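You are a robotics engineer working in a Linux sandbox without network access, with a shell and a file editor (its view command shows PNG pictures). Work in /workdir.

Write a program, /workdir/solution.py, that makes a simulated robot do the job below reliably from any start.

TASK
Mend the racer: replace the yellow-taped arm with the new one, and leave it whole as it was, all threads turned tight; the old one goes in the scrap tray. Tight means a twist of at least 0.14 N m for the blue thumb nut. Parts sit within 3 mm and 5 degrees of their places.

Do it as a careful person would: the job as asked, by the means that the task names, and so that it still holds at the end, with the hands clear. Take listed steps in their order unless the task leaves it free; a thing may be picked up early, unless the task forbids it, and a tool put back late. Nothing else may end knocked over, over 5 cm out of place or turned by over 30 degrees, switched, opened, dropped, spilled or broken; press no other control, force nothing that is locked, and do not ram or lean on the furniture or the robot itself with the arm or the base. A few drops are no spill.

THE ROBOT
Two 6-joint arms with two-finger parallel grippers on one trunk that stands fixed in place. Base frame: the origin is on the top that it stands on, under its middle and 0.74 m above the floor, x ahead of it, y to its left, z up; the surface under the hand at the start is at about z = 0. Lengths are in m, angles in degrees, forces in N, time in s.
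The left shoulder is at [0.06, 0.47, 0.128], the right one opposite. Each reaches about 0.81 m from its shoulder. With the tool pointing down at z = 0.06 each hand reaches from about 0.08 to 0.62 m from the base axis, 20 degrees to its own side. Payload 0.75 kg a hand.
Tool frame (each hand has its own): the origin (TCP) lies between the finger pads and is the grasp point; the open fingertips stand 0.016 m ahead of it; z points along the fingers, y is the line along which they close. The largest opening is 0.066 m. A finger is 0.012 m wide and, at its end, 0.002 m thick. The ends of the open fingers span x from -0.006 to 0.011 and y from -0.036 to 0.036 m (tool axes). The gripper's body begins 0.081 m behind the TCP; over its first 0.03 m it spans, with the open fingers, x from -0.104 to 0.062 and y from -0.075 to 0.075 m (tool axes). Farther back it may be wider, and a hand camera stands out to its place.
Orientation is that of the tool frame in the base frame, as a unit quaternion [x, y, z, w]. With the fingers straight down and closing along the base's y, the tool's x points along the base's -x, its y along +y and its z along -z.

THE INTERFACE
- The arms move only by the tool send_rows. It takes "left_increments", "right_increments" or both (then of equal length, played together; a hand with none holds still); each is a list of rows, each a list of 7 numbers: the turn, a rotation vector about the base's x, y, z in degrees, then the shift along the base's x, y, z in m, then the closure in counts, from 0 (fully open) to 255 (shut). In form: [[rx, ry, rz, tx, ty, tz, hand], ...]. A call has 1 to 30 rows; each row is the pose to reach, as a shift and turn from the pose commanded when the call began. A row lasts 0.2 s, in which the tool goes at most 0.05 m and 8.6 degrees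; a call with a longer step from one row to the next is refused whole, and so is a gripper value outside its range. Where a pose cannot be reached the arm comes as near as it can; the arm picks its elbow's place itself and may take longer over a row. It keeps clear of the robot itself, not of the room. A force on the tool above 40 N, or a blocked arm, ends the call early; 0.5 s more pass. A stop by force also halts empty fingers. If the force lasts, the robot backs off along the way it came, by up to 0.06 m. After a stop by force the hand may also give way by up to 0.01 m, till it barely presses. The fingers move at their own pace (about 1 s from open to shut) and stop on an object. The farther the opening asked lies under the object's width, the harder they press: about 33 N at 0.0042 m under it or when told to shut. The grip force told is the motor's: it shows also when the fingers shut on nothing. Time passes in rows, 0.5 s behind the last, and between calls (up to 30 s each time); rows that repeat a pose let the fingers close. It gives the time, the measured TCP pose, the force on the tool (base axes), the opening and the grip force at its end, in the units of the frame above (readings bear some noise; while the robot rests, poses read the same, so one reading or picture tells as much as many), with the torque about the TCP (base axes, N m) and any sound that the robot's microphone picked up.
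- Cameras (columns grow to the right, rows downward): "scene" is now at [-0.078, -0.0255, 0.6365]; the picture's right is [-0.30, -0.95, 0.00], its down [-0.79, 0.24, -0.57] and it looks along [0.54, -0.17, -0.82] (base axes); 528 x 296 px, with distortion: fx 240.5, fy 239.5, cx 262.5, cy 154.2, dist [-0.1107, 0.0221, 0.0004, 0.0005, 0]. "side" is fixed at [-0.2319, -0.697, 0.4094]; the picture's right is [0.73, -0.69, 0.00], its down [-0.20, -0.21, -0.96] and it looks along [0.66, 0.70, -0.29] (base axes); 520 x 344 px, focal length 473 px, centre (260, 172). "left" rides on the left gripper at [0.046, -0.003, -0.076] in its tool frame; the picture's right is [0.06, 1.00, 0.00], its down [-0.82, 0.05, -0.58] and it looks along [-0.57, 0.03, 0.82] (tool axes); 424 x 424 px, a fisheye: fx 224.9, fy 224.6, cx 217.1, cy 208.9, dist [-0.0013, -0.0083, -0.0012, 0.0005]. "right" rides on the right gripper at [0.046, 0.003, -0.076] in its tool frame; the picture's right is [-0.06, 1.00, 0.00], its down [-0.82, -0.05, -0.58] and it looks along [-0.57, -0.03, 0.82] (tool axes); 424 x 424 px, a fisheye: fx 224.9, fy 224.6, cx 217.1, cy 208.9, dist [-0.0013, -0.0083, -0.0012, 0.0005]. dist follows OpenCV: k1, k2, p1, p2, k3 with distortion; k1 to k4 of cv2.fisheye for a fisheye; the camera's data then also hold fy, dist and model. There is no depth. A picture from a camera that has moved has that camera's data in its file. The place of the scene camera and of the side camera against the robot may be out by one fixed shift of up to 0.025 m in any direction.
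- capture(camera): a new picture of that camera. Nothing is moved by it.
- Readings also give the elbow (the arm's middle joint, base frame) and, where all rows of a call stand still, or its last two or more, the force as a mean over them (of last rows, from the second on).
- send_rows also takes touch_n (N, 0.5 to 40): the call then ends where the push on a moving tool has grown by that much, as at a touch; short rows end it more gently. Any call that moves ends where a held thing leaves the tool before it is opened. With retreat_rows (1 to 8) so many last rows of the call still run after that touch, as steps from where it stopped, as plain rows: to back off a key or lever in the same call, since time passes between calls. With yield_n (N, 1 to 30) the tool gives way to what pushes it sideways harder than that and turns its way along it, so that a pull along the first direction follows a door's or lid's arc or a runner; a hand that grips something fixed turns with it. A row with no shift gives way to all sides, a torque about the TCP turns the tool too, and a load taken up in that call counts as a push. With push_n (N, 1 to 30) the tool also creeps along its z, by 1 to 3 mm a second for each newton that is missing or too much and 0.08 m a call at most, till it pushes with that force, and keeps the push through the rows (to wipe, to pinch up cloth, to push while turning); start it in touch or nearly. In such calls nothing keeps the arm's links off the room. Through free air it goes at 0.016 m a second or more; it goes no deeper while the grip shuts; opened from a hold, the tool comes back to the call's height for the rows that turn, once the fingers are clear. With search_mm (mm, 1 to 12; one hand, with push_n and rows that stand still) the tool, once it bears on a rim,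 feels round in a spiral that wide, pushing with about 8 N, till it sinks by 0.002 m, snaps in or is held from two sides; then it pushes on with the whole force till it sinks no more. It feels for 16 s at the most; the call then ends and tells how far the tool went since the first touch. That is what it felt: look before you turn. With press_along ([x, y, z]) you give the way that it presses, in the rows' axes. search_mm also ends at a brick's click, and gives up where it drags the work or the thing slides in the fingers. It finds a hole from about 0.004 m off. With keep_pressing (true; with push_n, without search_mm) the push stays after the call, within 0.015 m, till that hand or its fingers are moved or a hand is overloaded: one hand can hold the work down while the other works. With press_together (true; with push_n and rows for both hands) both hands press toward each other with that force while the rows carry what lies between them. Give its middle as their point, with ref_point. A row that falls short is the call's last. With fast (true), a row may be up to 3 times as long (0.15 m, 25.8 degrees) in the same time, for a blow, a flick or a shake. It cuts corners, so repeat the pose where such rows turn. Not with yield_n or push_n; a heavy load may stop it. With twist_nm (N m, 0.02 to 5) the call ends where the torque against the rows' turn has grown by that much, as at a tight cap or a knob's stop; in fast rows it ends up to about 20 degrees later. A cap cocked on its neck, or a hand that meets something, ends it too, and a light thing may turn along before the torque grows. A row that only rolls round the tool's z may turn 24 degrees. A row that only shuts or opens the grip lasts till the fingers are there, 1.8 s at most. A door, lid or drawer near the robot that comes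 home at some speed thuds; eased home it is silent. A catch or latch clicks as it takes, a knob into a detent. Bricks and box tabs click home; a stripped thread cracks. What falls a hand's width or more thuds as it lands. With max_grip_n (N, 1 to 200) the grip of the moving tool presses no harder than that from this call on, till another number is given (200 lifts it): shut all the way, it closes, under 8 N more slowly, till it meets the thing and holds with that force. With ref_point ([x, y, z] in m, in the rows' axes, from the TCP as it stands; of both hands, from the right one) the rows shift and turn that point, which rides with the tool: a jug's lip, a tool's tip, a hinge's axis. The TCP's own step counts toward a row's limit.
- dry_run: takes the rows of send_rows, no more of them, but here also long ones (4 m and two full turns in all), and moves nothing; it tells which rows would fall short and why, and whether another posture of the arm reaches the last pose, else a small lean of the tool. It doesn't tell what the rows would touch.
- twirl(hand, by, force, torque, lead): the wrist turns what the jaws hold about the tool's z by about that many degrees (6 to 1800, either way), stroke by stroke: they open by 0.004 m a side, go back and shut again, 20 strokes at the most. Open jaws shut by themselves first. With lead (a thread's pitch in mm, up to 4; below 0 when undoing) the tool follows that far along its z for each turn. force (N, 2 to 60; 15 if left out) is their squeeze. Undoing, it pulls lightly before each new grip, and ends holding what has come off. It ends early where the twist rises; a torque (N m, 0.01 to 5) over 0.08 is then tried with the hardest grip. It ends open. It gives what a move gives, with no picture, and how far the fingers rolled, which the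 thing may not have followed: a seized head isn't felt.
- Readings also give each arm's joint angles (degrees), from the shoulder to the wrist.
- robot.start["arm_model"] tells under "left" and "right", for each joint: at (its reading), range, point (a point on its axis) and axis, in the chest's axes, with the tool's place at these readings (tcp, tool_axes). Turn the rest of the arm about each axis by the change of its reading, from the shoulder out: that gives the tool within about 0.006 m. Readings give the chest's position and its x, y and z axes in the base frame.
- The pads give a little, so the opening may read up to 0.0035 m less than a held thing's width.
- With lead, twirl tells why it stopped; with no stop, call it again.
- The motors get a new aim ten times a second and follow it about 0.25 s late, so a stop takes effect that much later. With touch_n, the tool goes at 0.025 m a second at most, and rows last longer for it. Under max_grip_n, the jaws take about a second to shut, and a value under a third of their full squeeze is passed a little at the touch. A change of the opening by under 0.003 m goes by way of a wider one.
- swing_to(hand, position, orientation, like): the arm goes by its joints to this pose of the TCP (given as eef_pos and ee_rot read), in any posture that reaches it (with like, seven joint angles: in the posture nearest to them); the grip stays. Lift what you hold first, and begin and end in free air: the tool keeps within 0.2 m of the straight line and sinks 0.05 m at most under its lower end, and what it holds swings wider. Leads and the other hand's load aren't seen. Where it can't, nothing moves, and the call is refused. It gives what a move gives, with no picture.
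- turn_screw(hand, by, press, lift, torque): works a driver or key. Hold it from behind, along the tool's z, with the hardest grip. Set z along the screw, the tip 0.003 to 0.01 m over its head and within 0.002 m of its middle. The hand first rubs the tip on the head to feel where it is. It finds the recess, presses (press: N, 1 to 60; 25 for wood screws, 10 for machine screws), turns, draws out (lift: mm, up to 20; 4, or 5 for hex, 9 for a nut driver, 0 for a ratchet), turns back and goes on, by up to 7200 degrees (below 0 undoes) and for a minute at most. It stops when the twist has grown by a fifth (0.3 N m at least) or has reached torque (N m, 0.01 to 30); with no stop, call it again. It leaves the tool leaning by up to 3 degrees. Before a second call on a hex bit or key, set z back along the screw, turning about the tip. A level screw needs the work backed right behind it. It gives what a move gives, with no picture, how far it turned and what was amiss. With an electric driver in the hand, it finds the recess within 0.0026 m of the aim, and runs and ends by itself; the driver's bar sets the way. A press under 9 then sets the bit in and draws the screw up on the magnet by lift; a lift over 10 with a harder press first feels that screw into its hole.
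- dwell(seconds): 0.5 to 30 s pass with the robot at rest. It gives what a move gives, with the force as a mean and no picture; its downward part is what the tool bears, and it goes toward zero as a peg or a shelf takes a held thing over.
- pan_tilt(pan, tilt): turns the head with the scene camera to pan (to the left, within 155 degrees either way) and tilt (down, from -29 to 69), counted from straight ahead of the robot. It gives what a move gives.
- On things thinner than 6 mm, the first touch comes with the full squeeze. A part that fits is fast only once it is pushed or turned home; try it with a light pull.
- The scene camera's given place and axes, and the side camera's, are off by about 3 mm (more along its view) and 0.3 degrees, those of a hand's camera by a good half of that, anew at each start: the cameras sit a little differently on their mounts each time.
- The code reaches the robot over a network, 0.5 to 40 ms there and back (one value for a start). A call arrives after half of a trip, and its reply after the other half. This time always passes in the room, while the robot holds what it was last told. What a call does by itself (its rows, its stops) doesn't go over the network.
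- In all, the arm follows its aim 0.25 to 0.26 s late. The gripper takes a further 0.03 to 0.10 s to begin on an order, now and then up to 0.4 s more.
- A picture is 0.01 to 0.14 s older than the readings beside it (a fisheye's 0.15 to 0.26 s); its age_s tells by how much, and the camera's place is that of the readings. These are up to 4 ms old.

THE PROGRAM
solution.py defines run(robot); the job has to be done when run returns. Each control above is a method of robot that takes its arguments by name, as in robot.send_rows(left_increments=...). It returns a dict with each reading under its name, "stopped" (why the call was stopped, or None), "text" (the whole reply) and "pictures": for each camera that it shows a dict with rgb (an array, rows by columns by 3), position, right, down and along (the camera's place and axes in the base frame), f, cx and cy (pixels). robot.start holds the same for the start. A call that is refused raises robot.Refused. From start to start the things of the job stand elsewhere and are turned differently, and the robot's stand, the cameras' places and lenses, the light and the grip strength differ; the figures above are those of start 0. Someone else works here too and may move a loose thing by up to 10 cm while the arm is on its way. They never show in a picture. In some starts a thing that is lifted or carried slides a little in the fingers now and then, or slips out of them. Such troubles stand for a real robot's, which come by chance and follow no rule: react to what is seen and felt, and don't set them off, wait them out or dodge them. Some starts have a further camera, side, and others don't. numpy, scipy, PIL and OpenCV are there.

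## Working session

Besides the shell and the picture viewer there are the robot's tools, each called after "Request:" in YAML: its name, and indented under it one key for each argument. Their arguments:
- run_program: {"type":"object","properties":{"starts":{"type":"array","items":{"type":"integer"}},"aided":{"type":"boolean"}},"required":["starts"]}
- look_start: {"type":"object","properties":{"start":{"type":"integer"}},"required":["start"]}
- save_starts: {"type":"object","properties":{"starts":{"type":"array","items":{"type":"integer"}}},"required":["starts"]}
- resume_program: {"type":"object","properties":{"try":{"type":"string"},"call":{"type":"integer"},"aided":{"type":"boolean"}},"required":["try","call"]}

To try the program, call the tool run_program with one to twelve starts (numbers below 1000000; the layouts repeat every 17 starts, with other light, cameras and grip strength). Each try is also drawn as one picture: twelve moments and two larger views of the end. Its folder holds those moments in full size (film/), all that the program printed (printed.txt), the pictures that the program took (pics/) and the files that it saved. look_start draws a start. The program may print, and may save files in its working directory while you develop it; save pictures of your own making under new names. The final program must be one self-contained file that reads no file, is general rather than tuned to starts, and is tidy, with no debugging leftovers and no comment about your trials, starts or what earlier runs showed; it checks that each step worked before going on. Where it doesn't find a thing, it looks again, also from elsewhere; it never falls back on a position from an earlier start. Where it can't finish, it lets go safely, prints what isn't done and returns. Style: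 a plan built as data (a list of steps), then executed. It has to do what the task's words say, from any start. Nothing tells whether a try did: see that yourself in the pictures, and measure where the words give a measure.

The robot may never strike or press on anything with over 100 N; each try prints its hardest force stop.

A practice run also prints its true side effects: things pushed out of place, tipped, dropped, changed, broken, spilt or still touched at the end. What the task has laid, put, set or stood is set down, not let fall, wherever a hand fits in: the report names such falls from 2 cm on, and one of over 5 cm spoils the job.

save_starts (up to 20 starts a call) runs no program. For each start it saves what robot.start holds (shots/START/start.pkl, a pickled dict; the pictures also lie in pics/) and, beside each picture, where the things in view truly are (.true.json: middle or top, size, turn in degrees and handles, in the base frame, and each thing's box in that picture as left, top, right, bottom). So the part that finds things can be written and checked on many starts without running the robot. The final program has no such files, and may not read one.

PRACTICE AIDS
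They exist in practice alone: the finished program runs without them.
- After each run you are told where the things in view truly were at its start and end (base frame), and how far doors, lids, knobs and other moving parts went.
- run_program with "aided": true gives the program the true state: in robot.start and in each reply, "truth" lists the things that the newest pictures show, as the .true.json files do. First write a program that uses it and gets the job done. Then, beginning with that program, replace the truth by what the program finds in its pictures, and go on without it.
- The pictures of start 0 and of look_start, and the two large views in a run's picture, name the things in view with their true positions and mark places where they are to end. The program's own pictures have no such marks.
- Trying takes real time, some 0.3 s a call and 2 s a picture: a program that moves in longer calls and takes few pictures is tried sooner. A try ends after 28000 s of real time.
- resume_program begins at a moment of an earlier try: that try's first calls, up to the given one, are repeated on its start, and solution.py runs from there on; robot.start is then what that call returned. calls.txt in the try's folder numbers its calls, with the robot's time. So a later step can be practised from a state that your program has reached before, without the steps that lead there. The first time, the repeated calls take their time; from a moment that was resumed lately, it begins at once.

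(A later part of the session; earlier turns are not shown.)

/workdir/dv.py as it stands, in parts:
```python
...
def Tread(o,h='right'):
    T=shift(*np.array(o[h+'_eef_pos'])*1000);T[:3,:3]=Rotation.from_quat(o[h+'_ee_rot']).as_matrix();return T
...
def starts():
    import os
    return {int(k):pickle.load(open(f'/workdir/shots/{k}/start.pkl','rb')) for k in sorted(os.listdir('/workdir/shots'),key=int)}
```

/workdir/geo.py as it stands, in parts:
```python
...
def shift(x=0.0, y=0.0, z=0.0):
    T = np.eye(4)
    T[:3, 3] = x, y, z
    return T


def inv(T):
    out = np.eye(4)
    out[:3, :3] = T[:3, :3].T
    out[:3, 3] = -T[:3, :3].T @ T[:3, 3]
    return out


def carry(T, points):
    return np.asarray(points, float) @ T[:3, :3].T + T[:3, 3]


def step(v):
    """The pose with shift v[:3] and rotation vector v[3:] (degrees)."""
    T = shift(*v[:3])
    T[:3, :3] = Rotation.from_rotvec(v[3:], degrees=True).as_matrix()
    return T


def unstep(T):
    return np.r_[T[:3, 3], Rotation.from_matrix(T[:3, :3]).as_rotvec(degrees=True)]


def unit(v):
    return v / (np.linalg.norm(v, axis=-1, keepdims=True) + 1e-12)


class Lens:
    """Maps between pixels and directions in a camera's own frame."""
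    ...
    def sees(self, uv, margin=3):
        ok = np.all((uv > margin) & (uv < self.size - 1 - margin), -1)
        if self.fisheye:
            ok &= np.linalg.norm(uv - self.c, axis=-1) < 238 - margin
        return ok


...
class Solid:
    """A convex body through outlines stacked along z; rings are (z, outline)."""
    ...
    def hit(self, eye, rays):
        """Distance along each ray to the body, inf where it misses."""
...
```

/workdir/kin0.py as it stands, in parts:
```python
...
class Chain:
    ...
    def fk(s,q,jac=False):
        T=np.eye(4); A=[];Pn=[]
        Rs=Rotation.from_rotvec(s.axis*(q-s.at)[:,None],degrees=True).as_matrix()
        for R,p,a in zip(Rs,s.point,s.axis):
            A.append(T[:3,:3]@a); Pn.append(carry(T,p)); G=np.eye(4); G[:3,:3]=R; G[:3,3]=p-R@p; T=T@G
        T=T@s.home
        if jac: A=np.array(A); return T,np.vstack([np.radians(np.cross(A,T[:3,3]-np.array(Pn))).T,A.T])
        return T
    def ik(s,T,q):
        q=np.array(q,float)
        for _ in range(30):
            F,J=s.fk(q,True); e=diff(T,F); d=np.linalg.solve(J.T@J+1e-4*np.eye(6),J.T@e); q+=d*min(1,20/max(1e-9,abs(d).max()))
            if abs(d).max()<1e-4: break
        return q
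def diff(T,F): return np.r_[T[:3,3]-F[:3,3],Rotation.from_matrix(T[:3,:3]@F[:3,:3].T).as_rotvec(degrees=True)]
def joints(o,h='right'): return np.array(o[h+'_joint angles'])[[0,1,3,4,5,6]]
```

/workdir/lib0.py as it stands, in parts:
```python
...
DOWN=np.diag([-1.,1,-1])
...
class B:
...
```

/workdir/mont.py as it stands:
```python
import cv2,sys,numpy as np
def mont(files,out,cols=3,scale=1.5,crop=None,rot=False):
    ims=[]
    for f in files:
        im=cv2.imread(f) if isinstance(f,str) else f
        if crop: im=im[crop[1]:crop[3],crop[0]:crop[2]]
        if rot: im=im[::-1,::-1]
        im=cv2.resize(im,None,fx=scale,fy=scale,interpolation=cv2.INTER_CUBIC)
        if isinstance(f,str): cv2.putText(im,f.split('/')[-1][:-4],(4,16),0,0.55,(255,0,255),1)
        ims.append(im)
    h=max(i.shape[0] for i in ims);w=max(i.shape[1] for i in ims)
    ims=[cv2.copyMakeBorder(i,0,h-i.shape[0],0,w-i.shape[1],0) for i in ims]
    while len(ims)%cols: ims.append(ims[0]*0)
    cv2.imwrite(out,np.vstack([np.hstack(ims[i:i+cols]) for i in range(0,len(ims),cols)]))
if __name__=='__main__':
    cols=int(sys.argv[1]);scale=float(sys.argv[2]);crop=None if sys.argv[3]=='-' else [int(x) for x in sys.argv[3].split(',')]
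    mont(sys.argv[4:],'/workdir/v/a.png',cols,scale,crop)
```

View /workdir/v/a.png

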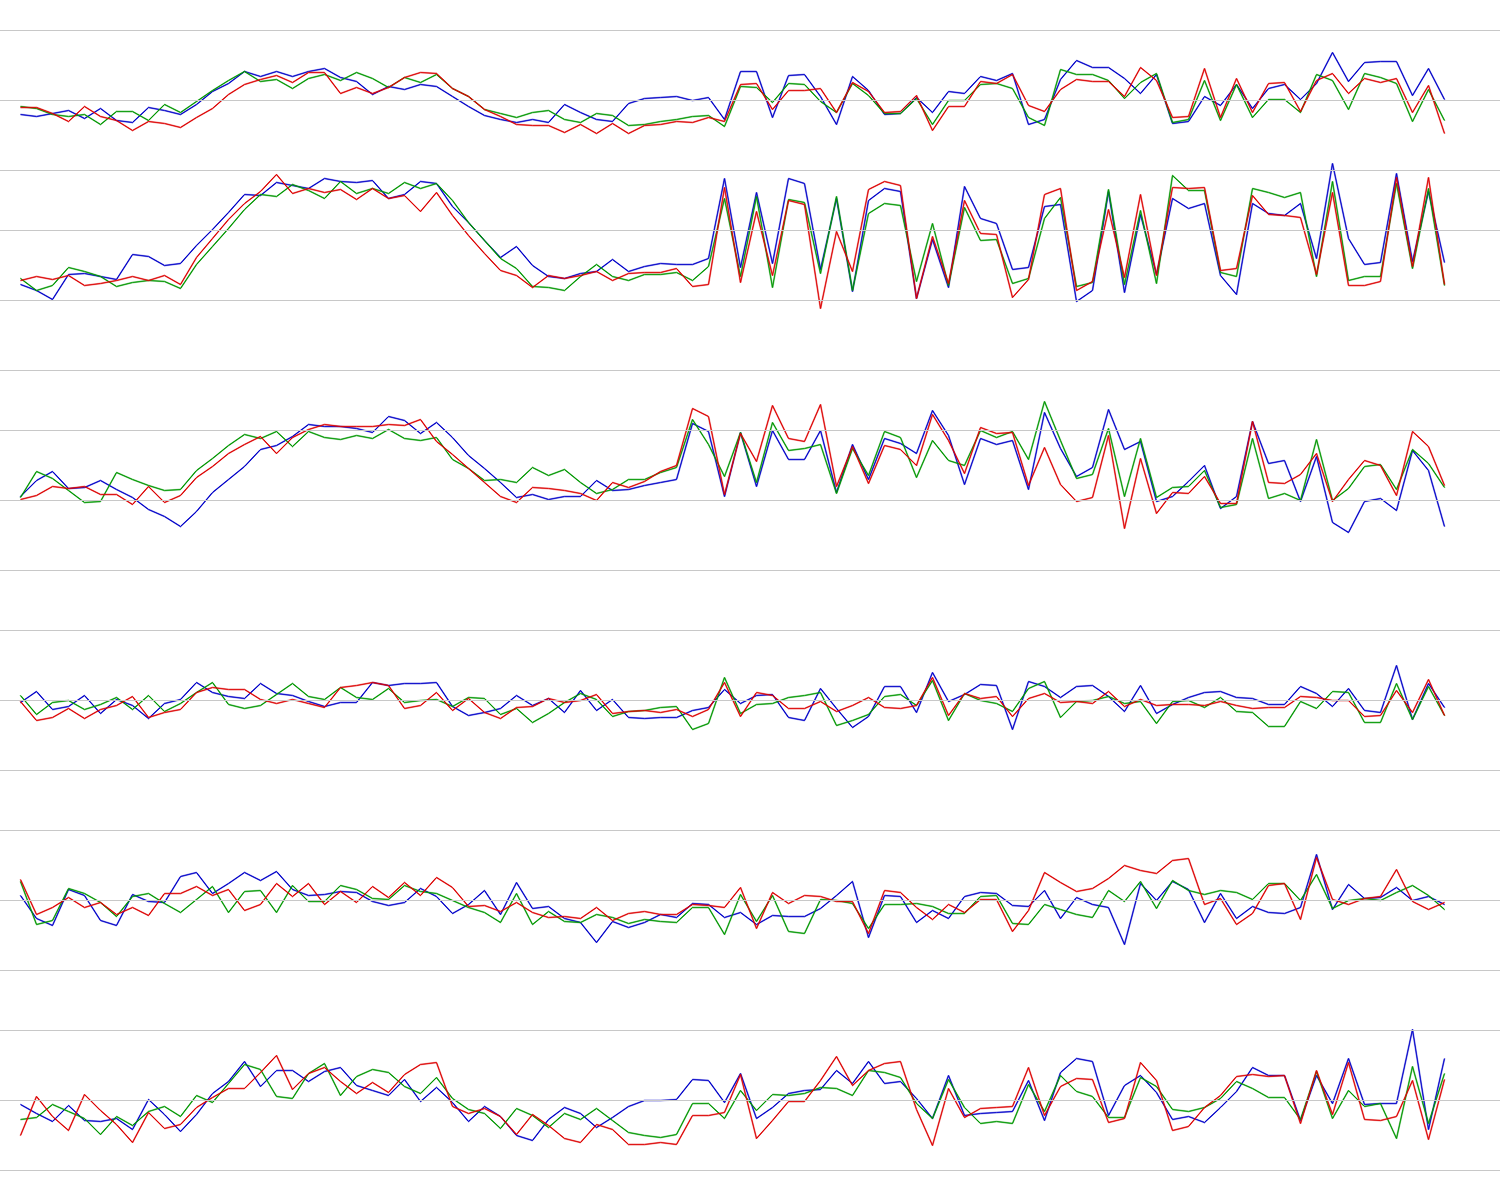

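```bash
cd /workdir; cat > solution.py <<'E'
import sys; sys.path.insert(0,'/workdir')
from lib0 import *
import kin0, geo
def run(robot):
    b=B(robot); C=kin0.Chain(robot.start); out=[]
    try:
        b.rows('left',[[0,0,0,0,0.03*i,0,0] for i in range(1,9)])
        cmd=geo.shift(310,-150,130); cmd[:3,:3]=DOWN
        b.last=robot.swing_to(hand='right',position=[0.31,-0.15,0.13],orientation=[0,1,0,0])
        qc=C.ik(cmd,kin0.joints(b.last)); out.append(('s',qc.copy(),b.last))
        def go(tag,dq,n=1,hold=0,**k):
            nonlocal qc
            rows=[]
            for i in range(1,n+1):
                d=kin0.diff(C.fk(qc+dq*i/n),C.fk(qc)); rows.append(list(d[3:])+list(d[:3]/1000)+[0])
            if not dq.any(): rows=[[0]*7]*n
            b.rows('right',rows+[rows[-1]]*hold,**k); qc=qc+dq; out.append((tag,qc.copy(),b.last))
        go('pre',np.ones(6)*2,3)
        for _ in range(10): go('zero',np.zeros(6))
        for _ in range(16): go('tiny',np.ones(6)*.02)
        for _ in range(16): go('small',np.ones(6)*.08)
        for _ in range(12): go('smallhold',np.ones(6)*.08,1,4)
        for _ in range(12): go('touch',np.ones(6)*.08,touch_n=20)
        for _ in range(12): go('big',np.ones(6)*.5,4)
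    finally: pickle.dump((robot.start['arm_model'],robot.start['chest position'],out),open('log.pkl','wb'))
E
cat > t5.py <<'E'
from kin0 import *
am,ch,out=pickle.load(open(run(7)+'/log.pkl','rb')); C=Chain({'arm_model':am,'chest position':ch})
for t,qc,o in out:
    print(t,diff(Tread(o),C.fk(qc+np.array([-.2,.3,.05,-.1,-.1,-.3]))).round(1),(joints(o)-qc).round(1))
E
```

```text
(no output)
```

Request:
run_program:
  starts: [0]

```text
start 0: the program ran to its end; ended at 78 s after 81 calls; force stops 0; side effects: none; picture: runs/007_start0/film.png
truly, at the start (base frame, m): arm middle [0.377, -0.172, 0.038], turned -45.0 degrees; arm middle [0.377, -0.077, 0.038], turned 45.0 degrees; arm middle [0.283, -0.078, 0.038], turned 135.0 degrees; arm middle [0.386, -0.367, 0.03], turned 39.0 degrees; silver clamp plate middle [0.33, -0.125, 0.041], turned -90.0 degrees; orange canopy middle [0.33, -0.125, 0.051], turned -90.0 degrees; yellow-taped arm middle [0.283, -0.172, 0.038], turned -135.0 degrees; scrap top [0.42, 0.08, 0.013], turned -90.0 degrees; scrap tray middle [0.42, 0.08, 0.023], turned -90.0 degrees; racer body middle [0.334, -0.125, 0.034], turned -90.0 degrees; green repair board middle [0.33, -0.125, 0.014], turned -90.0 degrees; racer leaflet middle [0.608, -0.134, 0.133], turned -91.0 degrees; landing pad middle [0.366, 0.37, 0.001], its own corners [[0.208, 0.537, 0.001], [0.205, 0.21, 0.001], [0.535, 0.212, 0.001], [0.425, 0.393, 0.001]], 88% lying open; grey wire reel middle [0.699, 0.265, 0.377], turned 90.0 degrees
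truly, at the end (base frame, m): arm middle [0.377, -0.172, 0.038], turned -45.0 degrees; arm middle [0.377, -0.077, 0.038], turned 45.0 degrees; arm middle [0.283, -0.078, 0.038], turned 135.0 degrees; arm middle [0.386, -0.367, 0.03], turned 39.0 degrees; silver clamp plate middle [0.33, -0.125, 0.041], turned -90.0 degrees; orange canopy middle [0.33, -0.125, 0.051], turned -90.0 degrees; yellow-taped arm middle [0.283, -0.172, 0.038], turned -135.0 degrees; scrap top [0.42, 0.08, 0.013], turned -90.0 degrees; racer body middle [0.334, -0.125, 0.034], turned -90.0 degrees; green repair board middle [0.33, -0.125, 0.014], turned -90.0 degrees; landing pad middle [0.366, 0.37, 0.001], its own corners [[0.208, 0.537, 0.001], [0.205, 0.21, 0.001], [0.535, 0.212, 0.001], [0.425, 0.393, 0.001]], 88% lying open; scrap tray middle [0.42, 0.08, 0.023], turned -90.0 degrees; grey wire reel middle [0.699, 0.265, 0.377], turned 90.0 degrees; orange wire reel middle [0.699, 0.355, 0.377], turned 90.0 degrees; brown wire reel middle [0.699, 0.435, 0.377], turned 90.0 degrees; racer leaflet middle [0.608, -0.134, 0.133], turned -91.0 degrees
```

```bash
cd /workdir; python3 t5.py | tr -s ' '
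```

```text
s [-0.1 -0.8 0.2 -0.1 0.1 -0.2] [-0.3 0.3 0. -0. -0. -0.1]
pre [ 0.6 -1.9 0.1 0.1 -0.1 -0.1] [-0.4 0.1 0.3 -0.2 -0.2 -0.3]
zero [ 0.4 -2. -0.3 -0.1 -0.1 -0.1] [-0.4 0.1 0.4 -0.2 -0.2 -0.3]
zero [ 0.3 -2.1 -0.4 -0.1 -0. -0.1] [-0.4 0.1 0.4 -0.2 -0.2 -0.3]
zero [ 0.2 -2.3 -0.6 -0.1 -0. -0.1] [-0.4 0.1 0.4 -0.2 -0.3 -0.3]
zero [ 0.2 -2.4 -0.8 -0.1 -0. -0.1] [-0.3 0.1 0.4 -0.2 -0.3 -0.3]
zero [ 0.1 -2.4 -0.9 -0.2 -0. -0.1] [-0.3 0.1 0.4 -0.2 -0.3 -0.3]
zero [-0.1 -2.4 -1.1 -0.2 -0. -0.1] [-0.3 0.1 0.5 -0.2 -0.3 -0.3]
zero [-0.4 -2.2 -1.2 -0.2 0.1 -0.1] [-0.3 0.2 0.5 -0.1 -0.3 -0.3]
zero [-0.5 -2.2 -1.3 -0.2 0.1 -0.1] [-0.3 0.2 0.5 -0.1 -0.3 -0.3]
zero [-0.6 -2.2 -1.4 -0.2 0.1 -0.1] [-0.3 0.2 0.5 -0.1 -0.3 -0.3]
zero [-0.6 -2.2 -1.5 -0.2 0.2 -0.1] [-0.3 0.2 0.5 -0.1 -0.3 -0.3]
tiny [-0.5 -2.3 -1.4 -0.1 0.2 -0.1] [-0.3 0.2 0.5 -0.2 -0.3 -0.4]
tiny [-0.4 -2.1 -1.4 -0.1 0.1 -0.1] [-0.3 0.2 0.5 -0.1 -0.2 -0.4]
tiny [-0.2 -2.1 -1.3 -0.2 0.1 -0.1] [-0.3 0.2 0.5 -0.1 -0.3 -0.3]
tiny [ 0. -2. -1.2 -0.1 0. -0.1] [-0.4 0.1 0.5 -0.1 -0.3 -0.3]
tiny [-0.6 -1.7 -1.2 -0.1 -0. 0. ] [-0.3 0.1 0.4 -0.1 -0.3 -0.3]
tiny [-0.3 -1.6 -1.1 -0. -0.1 0. ] [-0.3 0.1 0.5 -0.2 -0.4 -0.4]
tiny [-1.9 -2.1 -2.5 -0.5 0.3 0. ] [-0.1 0.4 0.5 -0.2 -0. -0.3]
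tiny [-1.8 -2.1 -2.4 -0.5 0.3 0.1] [-0.1 0.5 0.5 -0.2 -0.1 -0.3]
tiny [-1.5 -2.1 -2.1 -0.5 0.2 0.1] [-0.2 0.4 0.5 -0.2 -0.1 -0.3]
tiny [-1.2 -2. -1.9 -0.5 0.2 0.1] [-0.2 0.4 0.4 -0.2 -0.1 -0.3]
tiny [-1. -1.9 -1.8 -0.4 0.1 0.1] [-0.2 0.4 0.4 -0.3 -0.1 -0.4]
tiny [-0.6 -1.7 -1.7 -0.4 0.1 0.1] [-0.2 0.4 0.4 -0.3 -0.1 -0.4]
tiny [-0.8 -1.7 -1.8 -0.2 0.1 -0.3] [-0.2 0.4 0.4 -0.1 -0.2 -0.1]
tiny [-0.6 -1.6 -1.7 -0.2 0.1 -0.3] [-0.3 0.3 0.4 -0.1 -0.2 -0.1]
tiny [-0.4 -1.6 -1.6 -0.2 0. -0.3] [-0.2 0.3 0.3 -0.1 -0.2 -0.1]
tiny [-0.3 -1.6 -1.3 -0.1 0.1 -0.3] [-0.2 0.3 0.3 -0.2 -0.2 -0.2]
small [-1.1 -1.9 -2.1 -0.5 0.2 -0.1] [-0.2 0.5 0.2 -0.2 0.1 -0.1]
small [-1.7 -1. -1.9 -0.6 0.1 -0.1] [ 0. 0.5 0.2 -0.3 0.1 0.1]
small [-1.3 -1.3 -1.5 -0.6 0.2 -0. ] [-0. 0.6 0.1 -0.3 0.2 0. ]
small [-0.2 -0.4 -1.3 -0.4 -0.1 -0. ] [-0. 0.5 0. -0.4 -0. -0.1]
small [-0.4 -0.2 -0.7 -0.2 -0. 0. ] [-0.1 0.4 0. -0.3 -0.1 -0.2]
small [-1.8 -0.4 -0.8 -0.4 0.1 -0.2] [ 0. 0.4 0.1 -0.2 0.2 0.1]
small [-1.5 -0.1 -0.5 -0.3 0.1 -0.2] [-0.1 0.4 0.1 -0.1 0.1 0.1]
small [-0.6 -0. -0.5 -0.1 0.1 -0.2] [-0.1 0.4 0.1 -0.1 -0.2 0. ]
small [-0.5 -0.3 -3. -0.5 0.2 -0.1] [-0.1 0.8 0. -0.2 -0.1 -0.1]
small [-0.5 0.4 -2.1 -0.3 0. 0. ] [-0.1 0.7 -0.1 -0.2 -0.1 -0.1]
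small [-0.4 0.6 -1.8 -0.2 -0. 0. ] [-0.1 0.6 -0.1 -0.2 -0.2 -0.1]
small [-0.3 0.6 -1.4 -0. -0. 0.1] [-0.1 0.5 0.1 -0.1 -0.3 -0.2]
small [ 0.1 -0.2 -1.2 -0.3 0. 0.1] [-0.1 0.6 -0. -0.2 -0.1 -0.3]
small [-0. -0.2 -0.8 -0.3 -0. 0. ] [-0.1 0.5 0. -0.3 -0.1 -0.2]
small [-0. 0.1 -0.9 -0.1 -0. -0.1] [-0.1 0.4 0.1 -0.2 -0.2 -0.2]
small [-0.4 -0.2 -1.3 -0.3 -0.1 -0. ] [-0.1 0.5 0. -0.2 -0. -0.1]
smallhold [-0. 0. -1.7 -0.2 -0.3 -0. ] [-0.1 0.4 0.2 -0.3 -0.4 -0.1]
smallhold [-1.1 -0.6 -1.8 -0.3 0.2 -0. ] [-0.1 0.6 0.1 -0.1 0. -0.2]
smallhold [-0.6 -0.4 -2. -0.1 0.1 0. ] [-0.1 0.5 0.2 -0.1 -0.2 -0.3]
smallhold [-0.2 -0.2 -1.3 0.1 -0. 0. ] [-0.2 0.4 0.2 -0.1 -0.3 -0.4]
smallhold [-0.4 -0.9 -0.9 -0.2 0.2 0.2] [-0.2 0.4 0.1 -0.1 -0. -0.3]
smallhold [-0.3 -0.9 -0.9 -0.1 -0. 0.2] [-0.2 0.3 0.2 -0.2 -0.2 -0.3]
smallhold [-0.3 -0.8 -0.3 -0.3 -0.1 -0.1] [-0.1 0.3 0.2 -0.3 -0.2 0. ]
smallhold [-0.1 -0.4 0.1 -0.1 -0.3 -0.2] [-0.1 0.2 0.1 -0.3 -0.2 0. ]
smallhold [-1.2 -0. -0.4 -0.1 0.2 -0.4] [-0.1 0.3 0.1 0. -0.1 0. ]
smallhold [-1. 0.3 -0.1 0. 0. -0.1] [-0.1 0.3 0.1 0.1 -0.2 -0. ]
smallhold [-0.4 -0.1 -0.9 -0.1 0.1 -0.1] [-0.2 0.4 0.1 -0. -0.1 -0.1]
smallhold [-1.1 -0.3 -1.4 -0.4 0.2 0. ] [-0. 0.6 0.1 -0.1 0. -0.2]
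touch [-0.4 -0.3 -1. -0.3 0.1 -0. ] [-0.1 0.5 0.1 -0.2 -0. -0.2]
touch [-0.6 -0.6 -1.1 -0.2 -0. -0. ] [-0.1 0.4 0.2 -0.2 -0.2 -0.2]
touch [-0.6 -0.3 -0.4 -0.1 0. 0. ] [-0.1 0.3 0.1 -0.2 -0.1 -0.2]
touch [-0.7 -0.3 0.2 -0.1 -0.1 0. ] [-0.1 0.2 0.2 -0.2 -0.1 -0.2]
touch [-1.4 -0.2 -0.2 -0.1 -0.1 -0.3] [ 0.1 0.2 0.3 -0.2 -0.3 0.3]
touch [-2.1 -0. -1.5 -0.2 0.1 -0.4] [-0. 0.5 0.2 0.1 -0.2 0.2]
touch [-1.7 -0.5 -1.7 -0.2 0.1 -0.3] [-0.1 0.4 0.3 0. -0.2 0.1]
touch [-0.8 -0.3 -1.1 0. 0. -0.3] [-0.2 0.3 0.2 -0. -0.4 0.1]
touch [-1.4 -0. -0.2 -0.2 -0. -0.3] [ 0. 0.2 0.2 -0.1 -0.2 0.2]
touch [-1.3 -0.1 -0.7 -0.2 -0.2 -0.2] [ 0.1 0.4 0.2 -0.2 -0.2 0.1]
touch [-0.3 0.1 -0.1 -0. -0.4 -0.2] [-0. 0.3 0.1 -0.3 -0.2 0. ]
touch [-1.1 0.2 0.1 -0.1 0.1 -0.3] [-0.1 0.3 0. 0. -0. -0.1]
big [-0.3 0.7 0.6 0.1 -0.1 -0.1] [-0.1 0.3 0. -0.1 -0.2 -0.2]
big [-0.8 0.8 0.8 0.2 -0.1 -0.1] [-0.1 0.1 0. 0. -0.2 -0.2]
big [-0.6 0.8 1.5 0.3 -0.3 0. ] [ 0. 0. 0. -0.2 -0.2 -0.2]
big [ 0.6 0.4 0.1 0.2 -0.3 -0.1] [-0.1 0.2 0. -0.3 -0.3 -0.2]
big [-0.1 1. -0.2 -0. -0.3 0.1] [ 0. 0.4 -0.2 -0.3 -0.2 -0.1]
big [ 0.7 1.5 -0.2 0.1 -0.1 -0.1] [-0.2 0.5 -0.3 -0.1 -0.1 -0.2]
big [ 0.3 1.1 0.3 0.2 -0.2 -0.1] [-0.1 0.3 -0.1 -0.2 -0.3 -0.2]
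big [ 0.6 1.5 0.2 0.3 -0.3 0.1] [-0.1 0.2 -0.1 -0.3 -0.4 -0.3]
big [ 0.6 1.8 0.6 0. -0.2 0. ] [-0.1 0.5 -0.5 -0.2 0.1 -0.1]
big [-0. 1.2 0.1 0.1 -0.2 0. ] [-0.1 0.4 -0.2 -0.2 -0.1 -0.2]
big [ 0.8 2. 0.2 0.4 -0.1 -0.1] [-0.2 0.4 -0.3 -0.1 -0.2 -0.4]
big [ 5.8 4.1 2.1 1.2 -0.9 -0.4] [-0.7 0. -0.7 -0.3 -0.5 -0.2]
```

```bash
cd /workdir; cat > sight.py <<'E'
from geo import *

PAINT = {
    "ground": (115, 160, 120), "dark": (50, 48, 47), "orange": (215, 110, 45), "teal": (25, 130, 130),
    "copper": (175, 100, 55), "steel": (170, 165, 160), "yellow": (200, 165, 55), "silver": (200, 198, 195),
    "blue": (45, 85, 175), "rib": (100, 100, 105), "red": (190, 50, 45), "grey": (140, 138, 138),
    "hole": (20, 20, 20), "mixed": (0, 0, 0),
}
STUFF = {name: k for k, name in enumerate(PAINT)}
RGB = np.array(list(PAINT.values()), np.float32)
WIDE = ((16, 7), (10, 4), (6, 2), (4, 1), (3, 0.7))
NEAR = WIDE[1:]
BLOOM = 0.5


class Fit:
    """A part's pose as found in a picture, with the share and the number of outline points that agree."""

    def __init__(self, pose, share=0.0, count=0.0):
        self.pose, self.share, self.count = pose, share, count


class View:
    """A picture and the pose of the camera that took it. A scene is a list of (solids, pose)."""

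    def __init__(self, pic, eye):
        self.lens, self.eye = Lens(pic), eye
        rgb = pic["rgb"].astype(np.float32)
        r, g, b = cv2.blur(rgb, (5, 5))[::3, ::3].reshape(-1, 3).T
        board = (g > 1.06 * r) & (g > 1.04 * b) & (g < 2.2 * r) & (g > 45) & (g < 250)
        if board.sum() > 150:
            board &= g >= np.percentile(g[board], 40)
            rgb *= RGB[0] / np.median([r[board], g[board], b[board]], 1).astype(np.float32)
        self.rgb = rgb

    def pixels(self, points):
        return self.lens.pixels(carry(inv(self.eye), points))

    def rays(self, uv):
        return self.lens.rays(uv) @ self.eye[:3, :3].T

    def on_level(self, uv, z):
        """Where the rays of these pixels meet the level z."""
        rays = self.rays(uv)
        return self.eye[:3, 3] + rays * ((z - self.eye[2, 3]) / np.minimum(rays[..., 2:], -1e-3))

    def cast(self, scene, uv):
        """For each pixel: the distance to the first solid, its running number and its stuff."""
        rays = self.rays(uv)
        depth, who, stuff = np.full(len(uv), np.inf), np.full(len(uv), -1), np.zeros(len(uv), int)
        k = 0
        for solids, pose in scene:
            eye, local = carry(inv(pose), self.eye[:3, 3]), rays @ pose[:3, :3]
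            for solid in solids:
                t = solid.hit(eye, local)
                first = t < depth
                depth[first], who[first], stuff[first] = t[first], k, STUFF[solid.stuff]
                k += 1
        return depth, who, stuff

    def outline(self, solids, pose, others, spacing=3.0):
        """Visible points of the solids' outlines: place on the part, pixel, normal, stuff inside and outside."""
        edges = np.vstack([s.edges for s in solids])
        owner = np.concatenate([np.full(len(s.edges), k if s.traced else -9) for k, s in enumerate(solids)])
        sight = edges[:, 0] - carry(inv(pose), self.eye[:3, 3])
        rim = np.flatnonzero(((sight * edges[:, 2]).sum(1) * (sight * edges[:, 3]).sum(1) < 0) & (owner >= 0))
        ends = self.pixels(carry(pose, edges[rim, :2]))
        length = np.minimum(np.linalg.norm(ends[:, 0] - ends[:, 1], axis=1), 300) / spacing
        run = np.r_[0, np.cumsum(length)]
        marks = np.arange(0.5, run[-1])
        j = np.searchsorted(run, marks) - 1
        e, part = rim[j], (marks - run[j]) / length[j]
        way = edges[e, 1] - edges[e, 0]
        points = edges[e, 0] + part[:, None] * way
        uv = self.pixels(carry(pose, points))
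        along = unit(self.pixels(carry(pose, points + 0.05 * unit(way))) - uv)
        normal = along[:, ::-1] * [1, -1]
        outward = self.pixels(carry(pose, points + 0.05 * unit(edges[e, 2] + edges[e, 3]))) - uv
        normal *= np.sign((normal * outward).sum(1))[:, None]
        probes = [(-1.2, 0), (-1, 1.2), (-1, -1.2), (1.2, 0), (1.2, 1.2), (1.2, -1.2), (2.5, 0)]
        depth, who, stuff = (a.reshape(len(probes), -1) for a in self.cast(
            [(solids, pose)] + others, np.vstack([uv + a * normal + b * along for a, b in probes])))
        ok = self.lens.sees(uv, 5) & (who[0] == owner[e]) & (depth[3] > depth[0] - 3)
        ok &= (stuff[:3] == stuff[0]).all(0) & (stuff[3:] == stuff[3]).all(0) & (stuff[3] != STUFF["mixed"])
        ok &= np.linalg.norm(RGB[stuff[0]] - RGB[stuff[3]], axis=1) > 45
        self.dev = e[ok], part[ok]  # DEV
        return points[ok], uv[ok], normal[ok], stuff[0][ok], stuff[3][ok]

    def edges_near(self, uv, normal, inner, outer, reach):
        """Offsets and weights of the fitting colour steps along each normal."""
        s = np.arange(-reach - 2.5, reach + 2.6, 0.5)
        profile = 0
        for side in (-0.8, 0, 0.8):
            q = (uv[:, None] + s[:, None] * normal[:, None] + side * normal[:, None, ::-1] * [-1, 1]).astype(np.float32)
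            profile = profile + cv2.remap(self.rgb, q[..., 0], q[..., 1], cv2.INTER_CUBIC, None, cv2.BORDER_REPLICATE) / 3
        jump, inside, outside, s = profile[:, 2:-6] - profile[:, 6:-2], profile[:, :-8], profile[:, 8:], s[4:-4]
        size = np.linalg.norm(jump, axis=2) + 1e-6
        known = (RGB[inner] - RGB[outer])[:, None]
        wanted = np.where((outer == 0)[:, None, None], RGB[inner][:, None] - outside, known)
        agree = np.maximum((jump * unit(wanted)).sum(2) / size, 0)
        strength = np.minimum(size / (0.3 * np.linalg.norm(known, axis=2)), 1) * agree**2
        left, mid, right = size[:, :-2], size[:, 1:-1], size[:, 2:]
        peak = (mid >= left) & (mid > right) & (mid > 10)
        a, b = inside.mean(2)[:, 1:-1] + 1, outside.mean(2)[:, 1:-1] + 1
        offset = s[1:-1] + peak * 0.25 * (left - right) / np.where(peak, left - 2 * mid + right, 1)
        return offset - BLOOM * (a - b) / (abs(a) + abs(b)), peak * strength[:, 1:-1]

    def fit(self, solids, pose, others, spread, axes=np.eye(3), stages=NEAR, prior=None):
        """Moves the solids till their outlines lie on the picture's edges.

        spread says how far the pose may be from the prior: three shifts and three turns along the given axes.
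        """
        frame = shift(*carry(pose, np.mean([s.centre for s in solids], 0)))
        frame[:3, :3] = axes
        held = inv(frame) @ (pose if prior is None else prior)
        x, firm = unstep(inv(frame) @ pose @ inv(held)), 1 / np.square(spread)
        for reach, sigma in stages:
            points, uv, normal, inner, outer = self.outline(solids, pose, others)
            if len(points) < 8:
                return Fit(pose)
            offset, weight = self.edges_near(uv, normal, inner, outer, reach)
            for _ in range(4):
                now, *moved = [((self.pixels(carry(frame @ step(x + d) @ held, points)) - uv) * normal).sum(1)
                               for d in np.r_[np.zeros((1, 6)), 0.01 * np.eye(6)]]
                slope = (np.array(moved) - now).T / 0.01
                votes = weight * np.exp(-0.5 * ((offset - now[:, None]) / sigma) ** 2)
                best = np.arange(len(votes)), votes.argmax(1)
                w = votes[best] / (2 * sigma**2)
                x += np.linalg.solve(slope.T @ (slope * w[:, None]) + np.diag(firm),
                                     slope.T @ (w * (offset[best] - now)) - firm * x)
            pose = frame @ step(x) @ held
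        good = np.minimum(votes[best] / 0.4, 1)
        self.last = dict(uv=uv + now[:, None] * normal, sc=votes[best], res=offset[best] - now, X=points, n=normal, a=inner, b=outer, e=self.dev[0], fr=self.dev[1], H=slope.T @ (slope * w[:, None]) + np.diag(firm))  # DEV
        return Fit(pose, good.mean(), good.sum())
E
cat >> dv.py <<'E'
def draw(rgb,lns,scale=3,crop=(0,0,424,424),name=''):
    im=cv2.resize(np.ascontiguousarray(np.clip(rgb,0,255).astype(np.uint8)[...,::-1]),None,fx=scale,fy=scale,interpolation=cv2.INTER_CUBIC)
    for ln in lns:
        for k,uv in enumerate(ln['uv']):
            good='sc' not in ln or ln['sc'][k]>.2
            cv2.circle(im,tuple(np.round(((uv+.5)*scale-.5)*8).astype(int)),7,(0,255,255) if good else (255,0,255),-1,cv2.LINE_AA,3)
    im=im[int(crop[1]*scale):int(crop[3]*scale),int(crop[0]*scale):int(crop[2]*scale)].copy()
    cv2.putText(im,name,(4,16),0,0.55,(255,0,255),1)
    return im
E
cat > tf.py <<'E'
from dv import *
from sight import *
from scipy.optimize import least_squares
MR={'right':step(np.array([46,3,-76,-26.84,-28.53,90.21])),'left':step(np.array([46,-3,-76,-28.04,-26.45,83.6]))}
def fing(p,gap=66):
    zt,x0,x1,t,xa,xb,tb,xr0,xr1=p; S=[]
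    for s in (1,-1):
        def o(x0,x1,t):
            y=sorted([s*(gap/2),s*(gap/2+t)]); return np.array([(x1,y[1]),(x0,y[1]),(x0,y[0]),(x1,y[0])])
        S.append(Solid('dark',[(-28,o(xa,xb,tb)),(zt,o(x0,x1,t))]))
        S.append(Solid('mixed',[(-62,o(-14,20,60)),(-26,o(xa-1,xb+2,tb+6))],traced=False))
    return S
p=np.array([14,-1,9.5,2,-10,13,25,0,0.]); D=starts()
Vs=[]
for h in MR:
    for k,d in D.items(): Vs.append([h,k,View(d['pictures'][h],MR[h]),np.eye(4)])
for it in range(7):
    S=fing(p); E0=np.vstack([s.edges[:,:2] for s in S]); dE=np.stack([(np.vstack([s.edges[:,:2] for s in fing(p+.01*e)])-E0)/.01 for e in np.eye(len(p))],-1)
    H=np.eye(len(p))*.3; g=np.zeros(len(p)); sh=[]
    for v in Vs:
        f=v[2].fit(S,v[3],[],[1,1,1,.15,.15,.15],stages=((8,3),(5,2),(4,1)) if it<4 else NEAR[1:],prior=np.eye(4)); v[3]=f.pose; ln=v[2].last; sh.append(f.share)
        uv=v[2].pixels(carry(f.pose,ln['X'])); J=np.stack([((v[2].pixels(carry(f.pose,ln['X']+.01*e))-uv)*ln['n']).sum(1)/.01 for e in np.eye(3)],1)
        Dd=dE[ln['e']]; fr=ln['fr'][:,None,None]; Jp=np.einsum('ni,nik->nk',J,Dd[:,0]*(1-fr)+Dd[:,1]*fr); w=ln['sc']; r=ln['res']
        A=np.linalg.inv(J.T@(J*w[:,None])+np.eye(3)*2); B=J.T@(Jp*w[:,None]); t=f.pose[:3,3]
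        H+=Jp.T@(Jp*w[:,None])-B.T@A@B; g+=Jp.T@(w*r)-B.T@A@(J.T@(w*r)-2*t)
    p+=np.linalg.solve(H,g); print(p,np.mean(sh),np.min(sh))
for h in MR:
    T=np.array([unstep(v[3]) for v in Vs if v[0]==h]); print(h,T.mean(0),T.std(0),T[0])
mont([draw(v[2].rgb,[v[2].last],2.3,(40,140,400,300),f'{v[0]} {v[1]}') for v in [Vs[i] for i in (0,1,3,35,36,40)]],'v/a.png',2,1)
E
time python3 tf.py
```

```text
[16.68 -1.94  8.65  1.07 -9.79 15.84 23.68  0.    0.  ] 0.7532186092797668 0.5071013123641962
[16.88 -1.99  8.2   1.35 -9.7  17.16 20.28  0.    0.  ] 0.964832307297067 0.8872970617540831
[16.9  -2.01  8.08  1.65 -9.66 17.59 18.72  0.    0.  ] 0.9647985793073909 0.9004541398653878
[16.92 -2.01  8.04  1.79 -9.65 17.78 17.99  0.    0.  ] 0.9640558024007349 0.8951191258435082
[16.9  -2.01  8.03  1.82 -9.65 18.03 17.04  0.    0.  ] 0.9553364343657085 0.8855616346029077
[16.9  -2.01  8.04  1.79 -9.64 18.17 16.51  0.    0.  ] 0.9573388545420312 0.9003925397409315
[16.9  -2.01  8.05  1.76 -9.65 18.25 16.2   0.    0.  ] 0.9550500909737503 0.8766687714179425
right [-0.04  0.07  0.04  0.1  -0.   -0.03] [1.12 0.9  1.04 0.05 0.04 0.05] [ 0.36 -0.33 -0.77  0.1  -0.   -0.01]
left [ 0.04 -0.69 -0.03 -0.04 -0.    0.03] [1.55 0.88 1.51 0.05 0.03 0.06] [ 0.34 -0.95  0.05 -0.06  0.03  0.12]
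real	0m7.044s
user	0m6.683s
sys	0m0.372s
```

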